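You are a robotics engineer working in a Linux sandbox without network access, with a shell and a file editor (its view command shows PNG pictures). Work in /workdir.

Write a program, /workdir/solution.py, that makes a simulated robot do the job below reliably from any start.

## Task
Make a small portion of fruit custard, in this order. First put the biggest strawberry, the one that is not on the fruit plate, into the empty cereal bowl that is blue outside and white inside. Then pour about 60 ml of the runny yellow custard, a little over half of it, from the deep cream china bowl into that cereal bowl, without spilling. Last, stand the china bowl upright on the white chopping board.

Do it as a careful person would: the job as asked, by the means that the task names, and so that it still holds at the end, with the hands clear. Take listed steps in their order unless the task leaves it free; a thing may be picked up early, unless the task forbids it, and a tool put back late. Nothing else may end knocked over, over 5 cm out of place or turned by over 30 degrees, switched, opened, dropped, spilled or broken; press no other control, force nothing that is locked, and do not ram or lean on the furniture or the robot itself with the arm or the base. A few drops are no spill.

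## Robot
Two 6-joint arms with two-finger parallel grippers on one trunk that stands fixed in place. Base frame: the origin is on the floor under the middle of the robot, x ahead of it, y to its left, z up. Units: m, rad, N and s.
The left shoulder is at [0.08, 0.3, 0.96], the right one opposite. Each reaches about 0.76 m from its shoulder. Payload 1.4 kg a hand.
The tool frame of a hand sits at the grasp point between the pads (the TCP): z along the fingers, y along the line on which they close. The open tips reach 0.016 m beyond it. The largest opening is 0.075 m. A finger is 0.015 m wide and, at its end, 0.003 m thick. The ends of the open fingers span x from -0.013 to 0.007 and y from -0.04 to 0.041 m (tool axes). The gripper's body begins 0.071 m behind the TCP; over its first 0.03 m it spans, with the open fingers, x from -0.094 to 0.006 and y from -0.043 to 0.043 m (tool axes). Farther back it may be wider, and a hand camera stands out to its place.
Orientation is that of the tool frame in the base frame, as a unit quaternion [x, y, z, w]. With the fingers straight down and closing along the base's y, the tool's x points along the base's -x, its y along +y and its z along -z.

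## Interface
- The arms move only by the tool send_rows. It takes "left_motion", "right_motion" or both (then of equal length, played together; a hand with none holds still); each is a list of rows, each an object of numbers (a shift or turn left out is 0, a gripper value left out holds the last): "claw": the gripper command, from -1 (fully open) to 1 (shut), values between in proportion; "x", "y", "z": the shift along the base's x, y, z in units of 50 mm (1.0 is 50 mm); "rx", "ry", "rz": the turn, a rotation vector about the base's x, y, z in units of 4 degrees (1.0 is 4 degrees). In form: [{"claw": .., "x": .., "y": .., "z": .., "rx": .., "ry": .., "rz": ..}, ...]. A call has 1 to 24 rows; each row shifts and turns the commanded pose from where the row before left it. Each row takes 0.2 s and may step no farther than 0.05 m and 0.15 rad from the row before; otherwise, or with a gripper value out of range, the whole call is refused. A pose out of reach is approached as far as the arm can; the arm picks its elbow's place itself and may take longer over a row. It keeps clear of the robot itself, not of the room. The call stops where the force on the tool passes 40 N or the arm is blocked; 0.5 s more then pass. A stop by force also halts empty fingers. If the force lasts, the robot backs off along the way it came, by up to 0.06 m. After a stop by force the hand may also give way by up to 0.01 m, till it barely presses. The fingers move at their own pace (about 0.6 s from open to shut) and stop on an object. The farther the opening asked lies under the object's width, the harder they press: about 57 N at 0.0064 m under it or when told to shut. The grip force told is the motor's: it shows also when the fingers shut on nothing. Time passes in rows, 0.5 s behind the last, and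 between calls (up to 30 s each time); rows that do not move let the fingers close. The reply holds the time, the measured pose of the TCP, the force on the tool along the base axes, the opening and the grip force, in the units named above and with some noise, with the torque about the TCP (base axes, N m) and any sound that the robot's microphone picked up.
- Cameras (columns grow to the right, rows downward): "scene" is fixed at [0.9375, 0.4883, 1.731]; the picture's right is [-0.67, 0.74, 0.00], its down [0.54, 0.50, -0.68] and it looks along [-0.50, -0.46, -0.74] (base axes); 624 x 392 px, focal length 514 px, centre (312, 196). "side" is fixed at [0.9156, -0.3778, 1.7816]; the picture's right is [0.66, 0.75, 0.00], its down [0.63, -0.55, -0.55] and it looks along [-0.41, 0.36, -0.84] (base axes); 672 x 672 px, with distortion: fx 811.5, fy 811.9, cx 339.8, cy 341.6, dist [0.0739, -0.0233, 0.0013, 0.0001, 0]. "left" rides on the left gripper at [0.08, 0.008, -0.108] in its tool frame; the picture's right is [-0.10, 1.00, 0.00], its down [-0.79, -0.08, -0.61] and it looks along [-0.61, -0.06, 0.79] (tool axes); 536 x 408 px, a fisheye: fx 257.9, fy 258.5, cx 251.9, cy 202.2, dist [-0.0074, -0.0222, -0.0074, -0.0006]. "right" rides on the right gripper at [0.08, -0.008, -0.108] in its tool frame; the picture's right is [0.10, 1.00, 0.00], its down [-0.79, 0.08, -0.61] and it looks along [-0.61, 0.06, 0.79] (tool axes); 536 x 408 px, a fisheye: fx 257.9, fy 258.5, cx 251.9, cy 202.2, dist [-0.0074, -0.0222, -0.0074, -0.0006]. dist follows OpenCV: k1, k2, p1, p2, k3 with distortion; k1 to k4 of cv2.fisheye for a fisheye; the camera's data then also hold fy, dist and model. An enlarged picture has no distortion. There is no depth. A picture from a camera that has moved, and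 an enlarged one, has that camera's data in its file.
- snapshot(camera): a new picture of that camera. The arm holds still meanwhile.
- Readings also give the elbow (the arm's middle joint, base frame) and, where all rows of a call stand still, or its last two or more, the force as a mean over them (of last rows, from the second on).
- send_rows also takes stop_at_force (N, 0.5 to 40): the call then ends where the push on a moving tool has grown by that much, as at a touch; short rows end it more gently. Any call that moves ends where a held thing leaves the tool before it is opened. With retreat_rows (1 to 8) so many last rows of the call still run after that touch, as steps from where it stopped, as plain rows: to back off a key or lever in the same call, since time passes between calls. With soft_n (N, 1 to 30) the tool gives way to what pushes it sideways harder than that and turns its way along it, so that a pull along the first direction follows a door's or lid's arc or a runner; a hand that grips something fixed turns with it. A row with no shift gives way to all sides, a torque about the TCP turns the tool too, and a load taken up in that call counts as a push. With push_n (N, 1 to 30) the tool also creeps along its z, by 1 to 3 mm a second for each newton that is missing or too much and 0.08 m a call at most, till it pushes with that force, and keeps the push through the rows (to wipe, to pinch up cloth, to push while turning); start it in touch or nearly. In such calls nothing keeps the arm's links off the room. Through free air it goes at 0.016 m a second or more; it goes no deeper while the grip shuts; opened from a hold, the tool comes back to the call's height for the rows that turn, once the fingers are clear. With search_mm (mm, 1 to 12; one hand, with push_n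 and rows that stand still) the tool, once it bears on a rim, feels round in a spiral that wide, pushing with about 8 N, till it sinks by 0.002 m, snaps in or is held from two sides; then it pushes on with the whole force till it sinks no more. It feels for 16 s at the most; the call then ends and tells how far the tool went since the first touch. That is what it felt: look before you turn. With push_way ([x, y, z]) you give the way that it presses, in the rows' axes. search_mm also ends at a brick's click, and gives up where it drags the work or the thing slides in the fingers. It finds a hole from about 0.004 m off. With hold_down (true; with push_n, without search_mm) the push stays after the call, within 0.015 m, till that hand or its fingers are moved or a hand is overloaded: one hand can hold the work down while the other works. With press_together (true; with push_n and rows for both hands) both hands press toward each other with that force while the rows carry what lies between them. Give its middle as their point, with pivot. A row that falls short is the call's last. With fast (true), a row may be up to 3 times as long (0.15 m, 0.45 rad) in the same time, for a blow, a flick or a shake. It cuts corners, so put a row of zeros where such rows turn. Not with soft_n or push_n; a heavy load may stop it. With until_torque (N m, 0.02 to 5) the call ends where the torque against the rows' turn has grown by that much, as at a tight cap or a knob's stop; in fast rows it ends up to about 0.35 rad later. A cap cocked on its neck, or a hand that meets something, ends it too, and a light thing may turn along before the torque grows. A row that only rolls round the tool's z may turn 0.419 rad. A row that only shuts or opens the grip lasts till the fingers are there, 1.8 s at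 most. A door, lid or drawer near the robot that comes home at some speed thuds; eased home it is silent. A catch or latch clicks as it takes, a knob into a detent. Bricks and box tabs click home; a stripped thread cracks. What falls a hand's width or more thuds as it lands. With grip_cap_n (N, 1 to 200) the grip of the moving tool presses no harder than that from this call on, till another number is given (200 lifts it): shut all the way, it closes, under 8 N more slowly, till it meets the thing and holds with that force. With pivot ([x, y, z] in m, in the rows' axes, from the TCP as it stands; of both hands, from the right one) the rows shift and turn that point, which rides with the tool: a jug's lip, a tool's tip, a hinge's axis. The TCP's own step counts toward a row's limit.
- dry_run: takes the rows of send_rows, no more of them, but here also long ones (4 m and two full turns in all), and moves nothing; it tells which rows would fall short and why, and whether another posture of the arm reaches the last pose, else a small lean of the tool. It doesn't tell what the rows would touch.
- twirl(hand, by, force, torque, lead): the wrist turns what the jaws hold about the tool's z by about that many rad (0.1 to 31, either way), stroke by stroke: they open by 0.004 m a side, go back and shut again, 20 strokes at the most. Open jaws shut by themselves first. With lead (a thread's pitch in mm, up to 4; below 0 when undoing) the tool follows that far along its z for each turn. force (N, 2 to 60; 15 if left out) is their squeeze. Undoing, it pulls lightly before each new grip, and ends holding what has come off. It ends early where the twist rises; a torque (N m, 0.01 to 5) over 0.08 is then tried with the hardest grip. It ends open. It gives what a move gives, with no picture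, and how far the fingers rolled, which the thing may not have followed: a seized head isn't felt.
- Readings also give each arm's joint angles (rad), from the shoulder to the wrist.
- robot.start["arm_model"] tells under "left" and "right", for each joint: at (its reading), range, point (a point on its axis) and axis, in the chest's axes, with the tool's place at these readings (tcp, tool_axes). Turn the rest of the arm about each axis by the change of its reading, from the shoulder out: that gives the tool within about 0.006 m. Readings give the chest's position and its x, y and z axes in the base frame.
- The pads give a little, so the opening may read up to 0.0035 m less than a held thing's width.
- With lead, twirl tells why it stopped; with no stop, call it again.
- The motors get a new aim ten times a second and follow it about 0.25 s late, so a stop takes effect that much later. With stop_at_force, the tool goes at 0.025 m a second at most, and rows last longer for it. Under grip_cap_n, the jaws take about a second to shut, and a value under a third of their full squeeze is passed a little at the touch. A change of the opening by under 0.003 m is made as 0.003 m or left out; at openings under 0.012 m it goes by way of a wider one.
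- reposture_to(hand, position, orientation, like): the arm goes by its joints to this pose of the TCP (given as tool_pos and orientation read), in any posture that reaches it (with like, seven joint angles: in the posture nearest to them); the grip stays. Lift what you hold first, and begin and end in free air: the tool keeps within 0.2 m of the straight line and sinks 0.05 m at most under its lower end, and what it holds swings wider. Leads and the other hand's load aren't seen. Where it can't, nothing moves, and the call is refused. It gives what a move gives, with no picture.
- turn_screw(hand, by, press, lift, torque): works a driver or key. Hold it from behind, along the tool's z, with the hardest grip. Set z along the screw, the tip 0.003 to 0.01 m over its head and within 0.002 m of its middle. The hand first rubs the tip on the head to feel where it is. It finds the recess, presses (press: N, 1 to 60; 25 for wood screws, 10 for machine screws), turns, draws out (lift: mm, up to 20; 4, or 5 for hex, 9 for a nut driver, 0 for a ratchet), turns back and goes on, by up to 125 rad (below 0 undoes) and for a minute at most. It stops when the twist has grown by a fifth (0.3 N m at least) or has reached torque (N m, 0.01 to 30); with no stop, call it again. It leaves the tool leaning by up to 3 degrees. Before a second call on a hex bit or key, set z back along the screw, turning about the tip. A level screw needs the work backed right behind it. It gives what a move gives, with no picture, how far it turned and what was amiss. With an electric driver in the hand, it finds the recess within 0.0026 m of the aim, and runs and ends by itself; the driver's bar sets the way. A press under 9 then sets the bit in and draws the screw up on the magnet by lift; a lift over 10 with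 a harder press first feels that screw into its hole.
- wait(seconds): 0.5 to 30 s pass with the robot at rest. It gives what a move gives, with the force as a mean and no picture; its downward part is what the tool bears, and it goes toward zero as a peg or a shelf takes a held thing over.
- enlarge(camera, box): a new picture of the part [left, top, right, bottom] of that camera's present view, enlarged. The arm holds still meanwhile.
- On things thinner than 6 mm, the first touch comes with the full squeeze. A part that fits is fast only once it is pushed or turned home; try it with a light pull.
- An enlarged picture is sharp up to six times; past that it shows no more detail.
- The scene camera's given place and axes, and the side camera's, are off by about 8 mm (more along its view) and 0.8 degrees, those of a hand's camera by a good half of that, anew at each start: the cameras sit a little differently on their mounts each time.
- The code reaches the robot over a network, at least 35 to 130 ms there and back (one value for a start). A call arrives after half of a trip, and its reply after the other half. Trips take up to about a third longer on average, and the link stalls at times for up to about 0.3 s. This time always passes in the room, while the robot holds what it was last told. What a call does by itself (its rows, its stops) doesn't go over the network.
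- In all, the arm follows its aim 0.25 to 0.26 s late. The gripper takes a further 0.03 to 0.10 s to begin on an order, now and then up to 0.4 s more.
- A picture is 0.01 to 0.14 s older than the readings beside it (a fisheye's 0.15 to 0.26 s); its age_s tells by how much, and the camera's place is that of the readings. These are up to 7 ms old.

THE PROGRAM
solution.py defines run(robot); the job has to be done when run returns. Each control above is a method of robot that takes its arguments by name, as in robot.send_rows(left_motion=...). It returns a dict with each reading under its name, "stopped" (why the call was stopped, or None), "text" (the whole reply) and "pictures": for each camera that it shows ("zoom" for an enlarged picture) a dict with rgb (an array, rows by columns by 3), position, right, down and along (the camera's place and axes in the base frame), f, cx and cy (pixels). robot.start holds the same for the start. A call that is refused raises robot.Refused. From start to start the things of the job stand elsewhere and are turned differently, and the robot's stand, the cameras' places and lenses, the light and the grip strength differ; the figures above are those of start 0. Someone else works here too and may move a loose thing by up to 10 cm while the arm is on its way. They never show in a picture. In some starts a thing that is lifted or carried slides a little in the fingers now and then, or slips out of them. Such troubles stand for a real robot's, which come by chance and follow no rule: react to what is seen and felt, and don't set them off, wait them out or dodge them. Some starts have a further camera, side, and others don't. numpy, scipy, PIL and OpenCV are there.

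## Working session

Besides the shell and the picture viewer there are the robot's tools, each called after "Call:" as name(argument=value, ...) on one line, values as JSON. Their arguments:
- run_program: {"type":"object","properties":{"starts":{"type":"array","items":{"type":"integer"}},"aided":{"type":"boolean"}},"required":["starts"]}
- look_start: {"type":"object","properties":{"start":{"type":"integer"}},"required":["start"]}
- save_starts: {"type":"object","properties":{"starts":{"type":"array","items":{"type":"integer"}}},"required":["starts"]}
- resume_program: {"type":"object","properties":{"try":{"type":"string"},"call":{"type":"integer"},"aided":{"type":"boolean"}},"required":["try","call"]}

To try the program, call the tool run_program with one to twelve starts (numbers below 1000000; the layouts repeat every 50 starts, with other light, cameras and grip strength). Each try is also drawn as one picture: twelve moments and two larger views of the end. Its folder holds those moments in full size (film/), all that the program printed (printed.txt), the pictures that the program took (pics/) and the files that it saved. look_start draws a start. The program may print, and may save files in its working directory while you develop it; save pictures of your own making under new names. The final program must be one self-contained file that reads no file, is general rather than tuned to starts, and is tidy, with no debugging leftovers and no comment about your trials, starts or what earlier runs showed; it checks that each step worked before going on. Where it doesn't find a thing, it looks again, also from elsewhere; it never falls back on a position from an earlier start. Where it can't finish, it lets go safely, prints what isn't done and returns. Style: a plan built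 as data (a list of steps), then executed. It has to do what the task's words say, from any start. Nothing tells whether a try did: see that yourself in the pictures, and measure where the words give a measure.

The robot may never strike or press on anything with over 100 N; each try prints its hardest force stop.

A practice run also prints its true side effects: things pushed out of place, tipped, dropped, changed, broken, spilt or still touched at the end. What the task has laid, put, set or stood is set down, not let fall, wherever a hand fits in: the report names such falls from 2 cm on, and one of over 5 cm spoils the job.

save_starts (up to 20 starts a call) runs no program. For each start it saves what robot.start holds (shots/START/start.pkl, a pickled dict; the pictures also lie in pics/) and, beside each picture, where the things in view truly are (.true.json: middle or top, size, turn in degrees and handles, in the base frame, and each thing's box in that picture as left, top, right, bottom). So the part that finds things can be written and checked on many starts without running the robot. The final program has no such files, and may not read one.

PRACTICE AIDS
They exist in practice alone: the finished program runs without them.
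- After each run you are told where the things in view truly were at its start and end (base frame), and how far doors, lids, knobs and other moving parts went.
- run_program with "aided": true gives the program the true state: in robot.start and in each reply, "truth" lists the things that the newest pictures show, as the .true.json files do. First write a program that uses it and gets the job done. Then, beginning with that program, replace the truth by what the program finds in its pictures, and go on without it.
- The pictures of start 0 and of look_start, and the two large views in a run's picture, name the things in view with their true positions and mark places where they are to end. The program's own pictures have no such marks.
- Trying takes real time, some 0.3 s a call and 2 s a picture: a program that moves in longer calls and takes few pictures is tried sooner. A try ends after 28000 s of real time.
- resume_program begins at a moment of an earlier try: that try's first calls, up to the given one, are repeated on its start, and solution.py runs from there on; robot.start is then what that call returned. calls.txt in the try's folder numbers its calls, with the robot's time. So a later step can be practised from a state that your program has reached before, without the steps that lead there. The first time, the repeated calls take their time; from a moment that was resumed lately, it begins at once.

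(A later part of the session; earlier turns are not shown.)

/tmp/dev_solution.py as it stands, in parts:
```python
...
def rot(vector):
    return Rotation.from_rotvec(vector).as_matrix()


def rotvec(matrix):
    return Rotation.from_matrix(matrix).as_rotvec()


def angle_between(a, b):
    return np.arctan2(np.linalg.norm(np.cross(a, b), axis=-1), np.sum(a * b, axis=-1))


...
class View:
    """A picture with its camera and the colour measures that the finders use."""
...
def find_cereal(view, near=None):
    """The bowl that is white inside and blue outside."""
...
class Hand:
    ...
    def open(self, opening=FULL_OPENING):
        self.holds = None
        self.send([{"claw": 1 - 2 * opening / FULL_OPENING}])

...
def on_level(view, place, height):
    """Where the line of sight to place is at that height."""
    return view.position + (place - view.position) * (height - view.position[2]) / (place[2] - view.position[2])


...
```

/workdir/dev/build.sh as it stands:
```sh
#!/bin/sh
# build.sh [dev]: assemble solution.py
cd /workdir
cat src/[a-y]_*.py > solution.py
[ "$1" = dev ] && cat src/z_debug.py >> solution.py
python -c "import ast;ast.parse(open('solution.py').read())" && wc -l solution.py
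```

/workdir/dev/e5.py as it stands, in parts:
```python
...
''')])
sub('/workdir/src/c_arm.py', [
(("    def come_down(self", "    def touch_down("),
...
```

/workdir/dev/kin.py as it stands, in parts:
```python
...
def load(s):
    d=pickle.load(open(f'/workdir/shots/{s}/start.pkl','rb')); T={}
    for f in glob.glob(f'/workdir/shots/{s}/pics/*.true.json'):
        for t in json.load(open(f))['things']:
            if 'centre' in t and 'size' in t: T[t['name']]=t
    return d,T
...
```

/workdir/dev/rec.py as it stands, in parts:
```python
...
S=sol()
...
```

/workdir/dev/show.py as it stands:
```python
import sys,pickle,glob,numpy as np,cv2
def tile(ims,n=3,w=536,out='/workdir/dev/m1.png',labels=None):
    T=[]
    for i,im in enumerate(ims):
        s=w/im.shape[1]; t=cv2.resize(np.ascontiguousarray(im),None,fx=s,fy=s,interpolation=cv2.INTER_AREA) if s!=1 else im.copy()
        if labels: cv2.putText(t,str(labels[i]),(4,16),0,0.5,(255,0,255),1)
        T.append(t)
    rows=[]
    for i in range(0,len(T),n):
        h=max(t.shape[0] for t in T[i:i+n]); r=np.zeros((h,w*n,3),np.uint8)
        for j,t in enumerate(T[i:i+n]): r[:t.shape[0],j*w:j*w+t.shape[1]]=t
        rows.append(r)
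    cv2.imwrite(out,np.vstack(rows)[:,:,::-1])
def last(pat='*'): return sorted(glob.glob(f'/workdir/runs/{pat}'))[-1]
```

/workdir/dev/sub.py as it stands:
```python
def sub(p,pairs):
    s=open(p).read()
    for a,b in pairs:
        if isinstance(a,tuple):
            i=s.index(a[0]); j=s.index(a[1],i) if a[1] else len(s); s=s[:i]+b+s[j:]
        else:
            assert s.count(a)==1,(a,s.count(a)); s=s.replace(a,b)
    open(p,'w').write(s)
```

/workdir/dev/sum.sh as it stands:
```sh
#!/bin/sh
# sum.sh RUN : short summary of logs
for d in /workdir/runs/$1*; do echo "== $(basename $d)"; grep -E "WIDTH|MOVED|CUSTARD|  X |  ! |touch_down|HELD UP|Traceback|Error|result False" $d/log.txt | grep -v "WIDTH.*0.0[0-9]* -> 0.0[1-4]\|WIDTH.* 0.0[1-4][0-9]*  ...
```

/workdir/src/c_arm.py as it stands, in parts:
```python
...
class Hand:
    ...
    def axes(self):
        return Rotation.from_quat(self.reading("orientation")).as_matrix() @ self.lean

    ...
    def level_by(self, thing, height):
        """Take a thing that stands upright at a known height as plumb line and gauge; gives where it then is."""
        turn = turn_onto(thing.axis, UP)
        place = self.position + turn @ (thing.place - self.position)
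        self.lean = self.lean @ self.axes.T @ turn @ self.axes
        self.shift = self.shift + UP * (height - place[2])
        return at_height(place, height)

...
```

View /workdir/dev/m1.png

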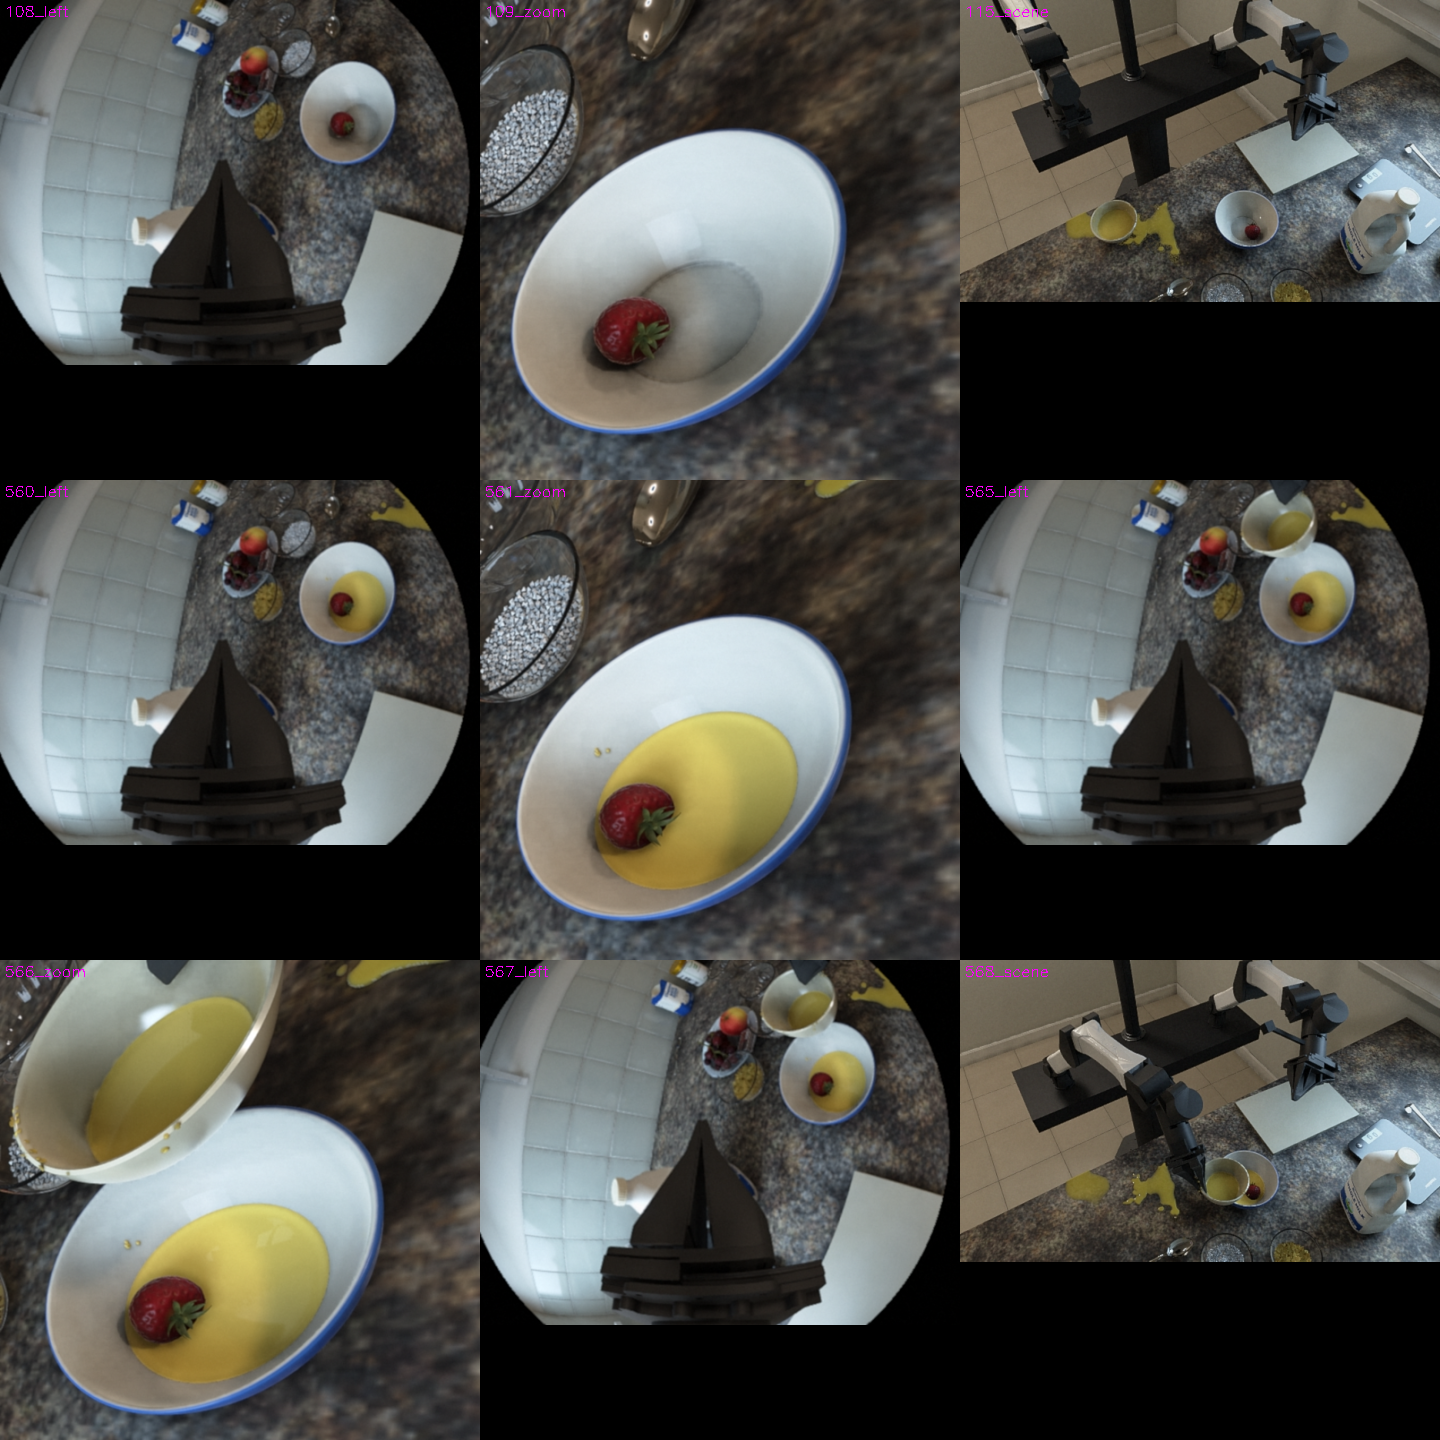

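```bash
cd /workdir && cat runs/039_start56739/pics/565_left.json; echo; cat dev/rec.py; grep -E "level_by.*left|find_cereal.*left|fit_cereal" runs/040_start56739/log.txt | cut -c1-170 | head -30
```

```text
{"position": [0.5514, 0.0878, 1.2483], "right": [-0.581, -0.1623, -0.7976], "down": [-0.0705, 0.9863, -0.1494], "along": [0.8109, -0.0306, -0.5845], "f": 257.9, "cx": 251.9, "cy": 202.2, "fy": 258.5, "dist": [-0.0074, -0.0222, -0.0074, -0.0006], "model": "fisheye", "age_s": 0.18}
import sys,pickle,glob,numpy as np,cv2,importlib.util,types
sys.path.insert(0,'/workdir/dev')
from show import tile,last
np.set_printoptions(suppress=True,linewidth=200,precision=3)
def sol():
    src=''.join(open(f).read() for f in sorted(glob.glob('/workdir/src/[a-y]_*.py')))
    m=types.ModuleType('S'); exec(compile(src,'S','exec'),m.__dict__); return m
S=sol()
def recs(run):
    R,ims=pickle.load(open(last(run)+'/rec.pkl','rb'))
    for r in R:
        r['rgb']=lambda r=r: cv2.imdecode(ims[r['pic']['tag']],1)
        r['view']=lambda r=r: S.View(dict(r['pic'],rgb=r['rgb']()))
    return R
def draw(im,view,pts,col=(255,0,0)):
    for p in view.project(pts.reshape(-1,3)):
        if np.all(np.abs(p)<5000): cv2.circle(im,(int(p[0]*16),int(p[1]*16)),10,col,-1,cv2.LINE_AA,4)
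    return im
def drawbowl(im,view,shape,b,col=(255,0,0),skin=False):
    A=S.turn_onto(S.UP,b.axis)
    return draw(im,view,b.place+(shape.skin if skin else S.circle(90)*shape.outside[0,0])@A.T,col)
  91.8      find_cereal 069_left [687.1 -45.2 981.5] tilt 1.2 sup 1.00 err [-8.9 1.8 13.5] truetilt 0
  91.8   level_by (calls 70-69) left lean [-1.  -0.6 -0.2] shift [0.0 0.0 -11.9]
  91.8      fit_cereal 070_left [685.7 -44.5 965.1] tilt 0.6 sup 0.95 err [-10.3 2.5 -2.9] truetilt 0
 117.3      find_cereal 094_left [684.1 -42.5 968.2] tilt 0.0 sup 1.00 err [-11.9 4.5 0.2] truetilt 0
 117.3   level_by (calls 95-94) left lean [-1.  -0.6 -0.2] shift [0.0 0.0 -12.1]
 117.3      fit_cereal 095_left [685.8 -43.8 964.9] tilt 0.6 sup 0.95 err [-10.2 3.2 -3.1] truetilt 0
 124.3      find_cereal 099_left [684.2 -42.4 967.9] tilt 0.3 sup 0.84 err [-11.8 4.6 -0.1] truetilt 0
 124.3   level_by (calls 100-99) left lean [-1.  -0.5 -0.4] shift [0.0 0.0 -12.4]
 124.3      fit_cereal 100_left [685.5 -44.4 965.0] tilt 0.6 sup 0.77 err [-10.5 2.6 -3.0] truetilt 0
 129.9      find_cereal 107_left [700.3 -45.6 968.0] tilt 0.0 sup 0.84 err [4.3 1.4 0.0] truetilt 0
 129.9   level_by (calls 108-107) left lean [-1.  -0.5 -0.4] shift [16.4 -2.4 -12.4]
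 129.9      fit_cereal 108_left [702.1 -46.7 965.0] tilt 0.6 sup 0.79 err [6.1 0.3 -3.0] truetilt 0
 160.5      find_cereal 130_left [701.2 -48.3 968.0] tilt 0.1 sup 0.85 err [5.2 -1.3 -0.0] truetilt 0
 160.5   level_by (calls 131-130) left lean [-0.9 -0.5 -0.3] shift [16.8 -5.5 -12.3]
 160.5      fit_cereal 131_left [703.0 -49.4 965.1] tilt 0.5 sup 0.78 err [7.0 -2.4 -2.9] truetilt 0
 162.0      find_cereal 133_left [701.4 -48.2 968.1] tilt 0.2 sup 0.84 err [5.4 -1.2 0.1] truetilt 0
 162.0   level_by (calls 134-133) left lean [-1.  -0.6 -0.2] shift [16.8 -5.5 -12.0]
 162.0      fit_cereal 134_left [703.1 -48.8 965.1] tilt 0.5 sup 0.80 err [7.1 -1.8 -2.9] truetilt 0
 193.5      find_cereal 157_left [700.8 -47.9 967.7] tilt 0.3 sup 0.83 err [4.8 -0.9 -0.3] truetilt 0
 193.5   level_by (calls 158-157) left lean [-1.  -0.5 -0.5] shift [15.7 -6.0 -12.1]
 193.5      fit_cereal 158_left [701.8 -49.8 965.2] tilt 0.6 sup 0.81 err [5.8 -2.8 -2.8] truetilt 0
 198.4      find_cereal 164_left [700.2 -48.5 968.4] tilt 0.2 sup 0.84 err [4.2 -1.5 0.4] truetilt 0
 198.4   level_by (calls 165-164) left lean [-1.  -0.6 -0.2] shift [15.7 -6.0 -12.2]
 198.4      fit_cereal 165_left [702.1 -49.1 964.8] tilt 0.6 sup 0.82 err [6.1 -2.1 -3.2] truetilt 0
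 203.5      find_cereal 171_left [698.5 -45.8 968.0] tilt 0.1 sup 0.84 err [2.5 1.2 0.0] truetilt 0
 203.5   level_by (calls 172-171) left lean [-1.  -0.6 -0.2] shift [13.8 -4.1 -12.2]
 203.5      fit_cereal 172_left [700.5 -47.0 964.9] tilt 0.5 sup 0.81 err [4.5 -0.0 -3.1] truetilt 0
```

```bash
cd /workdir && cat > dev/t70.py <<'E'
import sys,json; sys.path.insert(0,'dev')
from rec import *
d='runs/039_start56739/pics/'
def pic(n):
    p=json.load(open(d+n+'.json')); p['rgb']=cv2.imread(d+n+'.png')[:,:,::-1].copy(); return p
import glob,os
L=[os.path.basename(f)[:-4] for f in sorted(glob.glob(d+'*_left.png'))]
for n in L:
    v=S.View(pic(n)); 
    near=np.array([0.685,-0.045,0.98])
    r=S.find_cereal(v,near)
    print(n,v.position, None if r is None else (r.place*1000, round(S.angle_between(r.axis,S.UP)/S.DEG,1), round(r.support,2)))
    if n>'575':break
for n in ('568_scene','569_side','571_scene','572_side'):
    v=S.View(pic(n)); r=S.find_cereal(v)
    print(n,None if r is None else (r.place*1000, S.on_level(v,r.place,S.CEREAL_Z)*1000, round(S.angle_between(r.axis,S.UP)/S.DEG,1), round(r.support,2)))
E
python dev/t70.py
```

```text
000_left [0.317 0.307 0.993] None
078_left [0.551 0.088 1.25 ] (array([679.898, -40.258, 987.954]), np.float64(1.1), np.float64(1.0))
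108_left [0.551 0.087 1.248] (array([679.992, -39.32 , 987.669]), np.float64(0.9), np.float64(1.0))
140_left [0.551 0.087 1.248] (array([680.584, -38.271, 987.876]), np.float64(1.0), np.float64(1.0))
145_left [0.551 0.087 1.248] (array([680.702, -38.299, 987.641]), np.float64(1.0), np.float64(0.84))
153_left [0.551 0.087 1.248] (array([680.675, -38.173, 987.915]), np.float64(0.9), np.float64(0.9))
164_left [0.551 0.087 1.248] (array([680.724, -38.146, 987.799]), np.float64(0.9), np.float64(0.83))
171_left [0.551 0.087 1.248] (array([680.8  , -38.146, 987.81 ]), np.float64(1.0), np.float64(0.86))
186_left [0.551 0.087 1.248] (array([680.739, -38.098, 987.8  ]), np.float64(0.9), np.float64(0.87))
189_left [0.551 0.087 1.248] (array([680.807, -38.032, 987.798]), np.float64(1.2), np.float64(0.85))
215_left [0.551 0.087 1.248] (array([680.756, -37.922, 987.884]), np.float64(0.9), np.float64(0.88))
218_left [0.551 0.087 1.248] (array([680.828, -37.972, 987.792]), np.float64(1.1), np.float64(0.86))
247_left [0.551 0.087 1.248] (array([680.97 , -37.924, 987.687]), np.float64(1.2), np.float64(0.85))
251_left [0.551 0.087 1.248] (array([680.898, -37.873, 987.804]), np.float64(1.1), np.float64(0.85))
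280_left [0.551 0.087 1.248] (array([680.914, -37.935, 987.706]), np.float64(1.0), np.float64(0.83))
284_left [0.551 0.087 1.248] (array([680.932, -37.966, 987.812]), np.float64(1.2), np.float64(0.87))
354_left [0.551 0.087 1.248] (array([680.84 , -37.699, 987.904]), np.float64(1.0), np.float64(1.0))
360_left [0.551 0.087 1.248] (array([680.936, -37.741, 987.869]), np.float64(1.3), np.float64(0.88))
368_left [0.551 0.087 1.248] (array([680.964, -37.758, 987.764]), np.float64(1.2), np.float64(0.83))
376_left [0.551 0.087 1.248] (array([680.941, -37.748, 987.764]), np.float64(1.1), np.float64(0.84))
404_left [0.551 0.087 1.248] (array([680.857, -37.747, 987.846]), np.float64(1.0), np.float64(0.88))
408_left [0.551 0.087 1.248] (array([680.91 , -37.759, 987.906]), np.float64(1.2), np.float64(0.85))
435_left [0.551 0.087 1.248] (array([680.926, -37.798, 987.736]), np.float64(1.0), np.float64(0.82))
445_left [0.551 0.087 1.248] (array([680.964, -37.829, 987.635]), np.float64(1.1), np.float64(0.91))
450_left [0.551 0.087 1.248] (array([680.896, -37.826, 987.817]), np.float64(1.1), np.float64(0.87))
477_left [0.551 0.087 1.248] (array([680.945, -37.851, 987.725]), np.float64(1.2), np.float64(0.9))
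481_left [0.551 0.087 1.248] (array([680.945, -37.819, 987.77 ]), np.float64(1.1), np.float64(0.85))
487_left [0.551 0.087 1.248] (array([680.987, -37.854, 987.624]), np.float64(1.1), np.float64(0.88))
515_left [0.551 0.087 1.248] (array([681.03 , -37.85 , 987.593]), np.float64(1.1), np.float64(0.92))
518_left [0.551 0.087 1.248] (array([681.01 , -37.842, 987.648]), np.float64(1.2), np.float64(0.86))
560_left [0.551 0.087 1.248] (array([680.763, -37.784, 988.034]), np.float64(1.0), np.float64(1.0))
565_left [0.551 0.088 1.248] (array([681.018, -37.433, 988.113]), np.float64(1.1), np.float64(0.84))
567_left [0.551 0.088 1.248] (array([680.885, -37.694, 988.058]), np.float64(1.1), np.float64(0.84))
570_left [0.551 0.088 1.248] (array([680.866, -37.694, 988.073]), np.float64(1.1), np.float64(0.84))
573_left [0.551 0.088 1.248] (array([680.884, -37.69 , 988.05 ]), np.float64(1.1), np.float64(0.84))
576_left [0.551 0.088 1.248] (array([680.858, -37.677, 988.09 ]), np.float64(1.1), np.float64(0.84))
568_scene (array([695.925, -65.851, 994.767]), array([685.494, -54.888, 968.   ]), np.float64(1.1), np.float64(0.68))
569_side None
571_scene (array([695.947, -65.842, 994.776]), array([685.513, -54.874, 968.   ]), np.float64(1.1), np.float64(0.69))
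572_side None
```

```bash
cd /workdir && python - <<'E'
import sys; sys.path.insert(0,'dev')
from rec import *
from sub import sub
R=S.rot([0.3,2.5,0.1]); rng=np.random.default_rng(0)
old=np.eye(3); new=np.eye(3)
for n in range(1,36):
    t=S.rot(rng.normal(0,0.003,3))
    A=R@old; old=old@A.T@t@A
    B=R@new; new=new@S.rot(S.rotvec(t)@B)
    if n in (5,20,25,28,30,31,32,33): print(n,'old orthogonality error %.1e'%np.abs(old@old.T-np.eye(3)).max(),'new %.1e'%np.abs(new@new.T-np.eye(3)).max(),'diff %.1e'%np.abs(old-new).max())
sub('src/c_arm.py',[("self.lean = self.lean @ self.axes.T @ turn @ self.axes","self.lean = self.lean @ rot(rotvec(turn) @ self.axes)")])
E
grep -n "self.lean" src/c_arm.py; for d in runs/03*; do l=$(ls $d/pics/*_left.png 2>/dev/null| wc -l); r=$(ls $d/pics/*_right.png 2>/dev/null| wc -l); echo "$l/$r"; done | tr '\n' ' '
```

```text
5 old orthogonality error 6.7e-14 new 2.2e-16 diff 3.4e-14
20 old orthogonality error 9.7e-07 new 2.2e-16 diff 4.8e-07
25 old orthogonality error 2.4e-04 new 6.7e-16 diff 1.2e-04
28 old orthogonality error 6.4e-03 new 2.2e-16 diff 3.2e-03
30 old orthogonality error 5.9e-02 new 4.4e-16 diff 2.9e-02
31 old orthogonality error 1.9e-01 new 6.7e-16 diff 9.0e-02
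32 old orthogonality error 6.8e-01 new 7.8e-16 diff 2.9e-01
33 old orthogonality error 3.8e+00 new 1.2e-15 diff 1.2e+00
82:        self.shift, self.lean = np.zeros(3), np.eye(3)
99:        return Rotation.from_quat(self.reading("orientation")).as_matrix() @ self.lean
106:        return self.arm.solve(positions - self.shift, axes @ self.lean.T)
211:        view.turn_about(self.position, self.axes @ self.lean @ self.axes.T)
227:        self.lean = self.lean @ rot(rotvec(turn) @ self.axes)
8/6 12/7 10/6 12/6 12/6 10/6 18/8 10/6 14/10 12/8 10/7 12/8 13/14 15/12 17/12 13/8 9/8 10/11 12/9 3/7 14/11 12/8 14/12 8/7 10/8 10/10 0/1 0/0 0/0 8/6 14/9 10/7 12/6 10/14 18/8 10/9 12/8 8/8 10/8 51/16 13/6 
```

```bash
cd /workdir && sh dev/sum.sh 030_start6436; for r in 022_start325 030_start6436 038_start671326; do echo == $r; grep -B6 -A3 "left the tool" runs/$r/log.txt | grep -v "find_\|fit_\|level_by" | cut -c1-190 | head -50; done
```

```text
== 030_start6436
 33.5 MOVED big straw [6.0 2.0 1.0] call 24 send_rows hand [0.5999, -0.0902, 0.9347]
 35.4 MOVED big straw [5.0 2.0 -3.0] call 26 send_rows hand [0.5981, -0.0921, 0.9312]
 69.0 MOVED china [-3.0 2.0 2.0] call 50 send_rows hand [0.4515, -0.2991, 0.9321]
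 71.9 MOVED china [-7.0 0.0 -1.0] call 52 send_rows hand [0.444, -0.2997, 0.9336]
 77.1 WIDTH call 55 send_rows 0.007 -> 0.0048 [0.4645, -0.2989, 1.0216]
 88.5 WIDTH call 65 send_rows 0.0048 -> 0.0044 [0.46, -0.292, 1.052]
 98.4 MOVED china [4.0 0.0 0.0] call 73 send_rows hand [0.4534, -0.2981, 0.9463]
 100.3 touch_down z-h 18 14 9 4 -1 -1 -2 -2 TRUE china [486.0 -255.0 928.0] tilt 5
 120.9 MOVED china [-3.0 3.0 1.0] call 92 send_rows hand [0.4674, -0.2974, 0.9328]
 123.8 MOVED china [-7.0 -1.0 -1.0] call 94 send_rows hand [0.4606, -0.2982, 0.9339]
 125.2 MOVED china [1.0 -1.0 4.0] call 95 send_rows hand [0.4613, -0.2985, 0.9376]
 128.9 WIDTH call 97 send_rows 0.0067 -> 0.0 [0.4878, -0.2972, 1.0285]
 128.9 ! call 97 stopped in row 7 (right hand): the held thing left the tool; the commanded pose is now the measured one ['stopped
 131.1 X settle Trouble('the right arm was stopped: stopped in row 7 (right hand): the held thing left the tool; the commanded pos
 148.8 MOVED china [-2.0 3.0 2.0] call 114 send_rows hand [0.465, -0.3164, 0.9322]
 151.8 MOVED china [-6.0 0.0 0.0] call 116 send_rows hand [0.458, -0.3171, 0.9338]
 170.9 gauge CUSTARD 102.9 POURED 0.0
 186.8 WIDTH call 146 wait 0.0067 -> 0.0063 [0.6211, -0.182, 1.0571]
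 201.9 gauge CUSTARD 61.0 POURED 41.9
 234.8 gauge CUSTARD 58.7 POURED 44.1
 270.0 gauge CUSTARD 42.9 POURED 60.0
 293.7 touch_down z-h 19 21 15 8 4 -1 -1 -1 -1 TRUE china [552.0 131.0 938.0] tilt 2
== 022_start325
  50.6   settle (calls 35-35) right to [624.3 -1.7 1033.0] miss [0.7 -0.0 0.9] [-0.1 -0.1  0. ] elbow 0.75
  50.6     berry_release_pose [668.2 29.2 941.9] pitch 58 roll 0 rel [18.1 9.8 -26.1]
  53.8   settle (calls 37-39) right to [624.2 5.4 1033.0] miss [0.3 -0.2 0.6] [-0.   0.2  0.1] elbow 0.77 trail [0.5 1.6 -2.6] [0.4 1.0 -3.2]
  57.4    WIDTH call 40 send_rows 0.0342 -> 0.0086 [0.6566, 0.0213, 0.9812]
  57.4    ! call 40 stopped in row 11 (right hand): the held thing left the tool; the commanded pose is now the measured one ['stopped in row 11 (right hand): the held thing left the tool; t
  57.4   X come_down Trouble('the right arm was stopped: stopped in row 11 (right hand): the held thing left the tool; the commanded pose is now the measured one')
  58.5    WIDTH call 41 send_rows 0.0086 -> 0.0 [0.6534, 0.0208, 1.0281]
  58.5    ! call 41 None ['right hand out of reach, approached as far as the arm can: row 3 (row 3: the arm is stretched; short by 0.02 m and 0.0 rad)']
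  62.9   swing (calls 42-42) right at [266.9 -381.8 1012.8] dq [ 0.    0.01  0.03 -0.04  0.01  0.01]
--
  86.6   come_down (calls 58-58) miss [2.0 0.6 1.1]
  88.1    WIDTH call 59 send_rows 0.0382 -> 0.0068 [0.4253, -0.2504, 0.9442]
  88.1   shut (calls 59-59) right at [425.3 -250.4 935.8] width 0.0068 force 52.2 TRUE big straw [659.0 -11.0 927.0] tilt 82 TRUE china [433.0 -203.0 927.0] tilt 3
  89.5    MOVED china [-4.0 -1.0 -1.0] call 60 send_rows hand [0.4216, -0.2506, 0.9444]
  92.2    MOVED china [1.0 -1.0 4.0] call 62 send_rows hand [0.4195, -0.2522, 0.9498]
  95.8    WIDTH call 64 send_rows 0.0068 -> 0.0 [0.4095, -0.252, 1.0315]
  95.8    ! call 64 stopped in row 6 (right hand): the held thing left the tool; the commanded pose is now the measured one ['stopped in row 6 (right hand): the held thing left the tool; the
  95.8   X settle Trouble('the right arm was stopped: stopped in row 6 (right hand): the held thing left the tool; the commanded pose is now the measured one')
  99.2   swing (calls 66-66) right at [262.1 -378.2 1026.7] dq [ 0.    0.   -0.02  0.02 -0.    0.01]
--
 110.8   shut (calls 77-77) right at [412.2 -263.9 936.8] width 0.0068 force 52.1 TRUE big straw [659.0 -11.0 927.0] tilt 82 TRUE china [422.0 -216.0 927.0] tilt 5
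 112.2    MOVED china [-4.0 -1.0 0.0] call 78 send_rows hand [0.409, -0.2644, 0.9442]
 113.5    MOVED china [-5.0 -1.0 0.0] call 79 send_rows hand [0.4048, -0.2644, 0.945]
 114.9    MOVED china [3.0 -1.0 3.0] call 80 send_rows hand [0.408, -0.2653, 0.9486]
 116.2    WIDTH call 81 send_rows 0.0068 -> 0.0036 [0.4177, -0.264, 0.9696]
 118.6    WIDTH call 82 send_rows 0.0036 -> 0.0 [0.3937, -0.2653, 1.0216]
 118.6    ! call 82 stopped in row 6 (right hand): the held thing left the tool; the commanded pose is now the measured one ['stopped in row 6 (right hand): the held thing left the tool; the
 118.6   X settle Trouble('the right arm was stopped: stopped in row 6 (right hand): the held thing left the tool; the commanded pose is now the measured one')
 122.2   swing (calls 84-84) right at [263.9 -378.5 1025.8] dq [ 0.    0.   -0.02  0.01 -0.    0.01]
--
 246.4   settle (calls 190-190) right to [373.8 -278.0 979.0] miss [0.2 -0.2 -0.6] [ 0.1  0.2 -0.3] elbow 2.53
 248.4   come_down (calls 191-191) miss [0.2 -1.0 0.3]
 249.9    WIDTH call 192 send_rows 0.0382 -> 0.0076 [0.399, -0.2768, 0.9426]
 249.9   shut (calls 192-192) right at [399.0 -276.8 934.8] width 0.0076 force 51.8 TRUE big straw [659.0 -11.0 927.0] tilt 82 TRUE china [410.0 -230.0 927.0] tilt 5
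 251.3    MOVED china [-6.0 -1.0 0.0] call 193 send_rows hand [0.3937, -0.2771, 0.9433]
 258.2    WIDTH call 197 send_rows 0.0076 -> 0.0 [0.3615, -0.2785, 1.0468]
 258.2    ! call 197 stopped in row 9 (right hand): the held thing left the tool; the commanded pose is now the measured one ['heard: crash', 'stopped in row 9 (right hand): the held thing l
 258.2   X settle Trouble('the right arm was stopped: stopped in row 9 (right hand): the held thing left the tool; the commanded pose is now the measured one')
 260.7   swing (calls 198-198) right at [262.7 -378.5 1020.7] dq [ 0.01 -0.    0.01 -0.    0.01  0.01]
== 030_start6436
 120.9    WIDTH call 92 send_rows 0.0374 -> 0.0067 [0.4674, -0.2974, 0.9328]
 120.9    MOVED china [-3.0 3.0 1.0] call 92 send_rows hand [0.4674, -0.2974, 0.9328]
 120.9   shut (calls 92-92) right at [467.4 -297.4 934.5] width 0.0067 force 57.5 TRUE big straw [610.0 -83.0 926.0] tilt 1 TRUE china [485.0 -253.0 927.0] tilt 4
 123.8    MOVED china [-7.0 -1.0 -1.0] call 94 send_rows hand [0.4606, -0.2982, 0.9339]
 125.2    MOVED china [1.0 -1.0 4.0] call 95 send_rows hand [0.4613, -0.2985, 0.9376]
 128.9    WIDTH call 97 send_rows 0.0067 -> 0.0 [0.4878, -0.2972, 1.0285]
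 128.9    ! call 97 stopped in row 7 (right hand): the held thing left the tool; the commanded pose is now the measured one ['stopped in row 7 (right hand): the held thing left the tool; the
 131.1   X settle Trouble('the right arm was stopped: stopped in row 7 (right hand): the held thing left the tool; the commanded pose is now the measured one')
 131.1   before open [487.8 -297.2 1030.3] w 0.0000  TRUE big straw [610.0 -83.0 926.0] tilt 1  TRUE china [488.0 -277.0 926.0] tilt 0  TRUE cereal bowl [592.0 -95.0 934.0] tilt 0
 132.1    WIDTH call 99 send_rows 0.0 -> 0.03 [0.4878, -0.2973, 1.0286]
 135.3   swing (calls 101-101) right at [277.4 -298.8 1033.1] dq [-0.    0.   -0.01  0.   -0.    0.  ]
== 038_start671326
 225.2     rim_grip_pose [567.5 85.3 935.0] pitch 58 roll -19 rel [-0.5 49.0 -16.0]
 226.4   settle (calls 194-194) left to [539.1 97.3 991.0] miss [1.2 -0.7 0.8] [-0.1  0.2 -0.1] elbow 1.85
 228.6   come_down (calls 195-195) miss [-0.6 -0.2 1.8]
 230.1    WIDTH call 196 send_rows 0.037 -> 0.0068 [0.5585, 0.0905, 0.9504]
 230.1   shut (calls 196-196) left at [566.9 85.2 936.9] width 0.0068 force 54.2 TRUE big straw [677.0 -61.0 927.0] tilt 56 TRUE china [559.0 45.0 928.0] tilt 5
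 238.2    WIDTH call 201 send_rows 0.0068 -> 0.0 [0.5357, 0.1002, 1.0602]
 238.2    ! call 201 stopped in row 8 (left hand): the held thing left the tool; the commanded pose is now the measured one ['stopped in row 8 (left hand): the held thing left the tool; the 
 240.2   X settle Trouble('the left arm was stopped: stopped in row 8 (left hand): the held thing left the tool; the commanded pose is now the measured one')
 240.2   before open [544.1 94.9 1046.8] w 0.0000  TRUE big straw [677.0 -61.0 927.0] tilt 56  TRUE china [551.0 83.0 926.0] tilt 0  TRUE cereal bowl [670.0 -80.0 934.0] tilt 0
 241.2    WIDTH call 203 send_rows 0.0 -> 0.03 [0.5358, 0.1004, 1.0603]
 244.7   swing (calls 204-204) left at [337.8 440.9 1011.3] dq [ 0.01 -0.    0.02 -0.01  0.    0.01]
```

```bash
cd /workdir
sh dev/build.sh dev; python -c "
import random; random.seed(81)
L=[l for l in range(40) if l!=32]; random.shuffle(L)
print([random.randrange(100,1399)*50+l for l in L[:9]]+[random.randrange(1400,19999)*50+l for l in L[9:12]])
print([random.randrange(100,1399)*50+l for l in L[12:21]]+[random.randrange(1400,19999)*50+l for l in L[21:24]])
print([random.randrange(100,1399)*50+l for l in L[24:33]]+[random.randrange(1400,19999)*50+l for l in L[33:36]])"
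```

```text
1609 solution.py
[40763, 34818, 40776, 33062, 64931, 40620, 15073, 21703, 11316, 770377, 573139, 506017]
[23558, 27965, 52378, 15275, 28156, 24302, 16738, 23872, 68857, 558811, 695509, 129360]
[6900, 45069, 59834, 22737, 18614, 17454, 44005, 44801, 29630, 128774, 643685, 95086]
```

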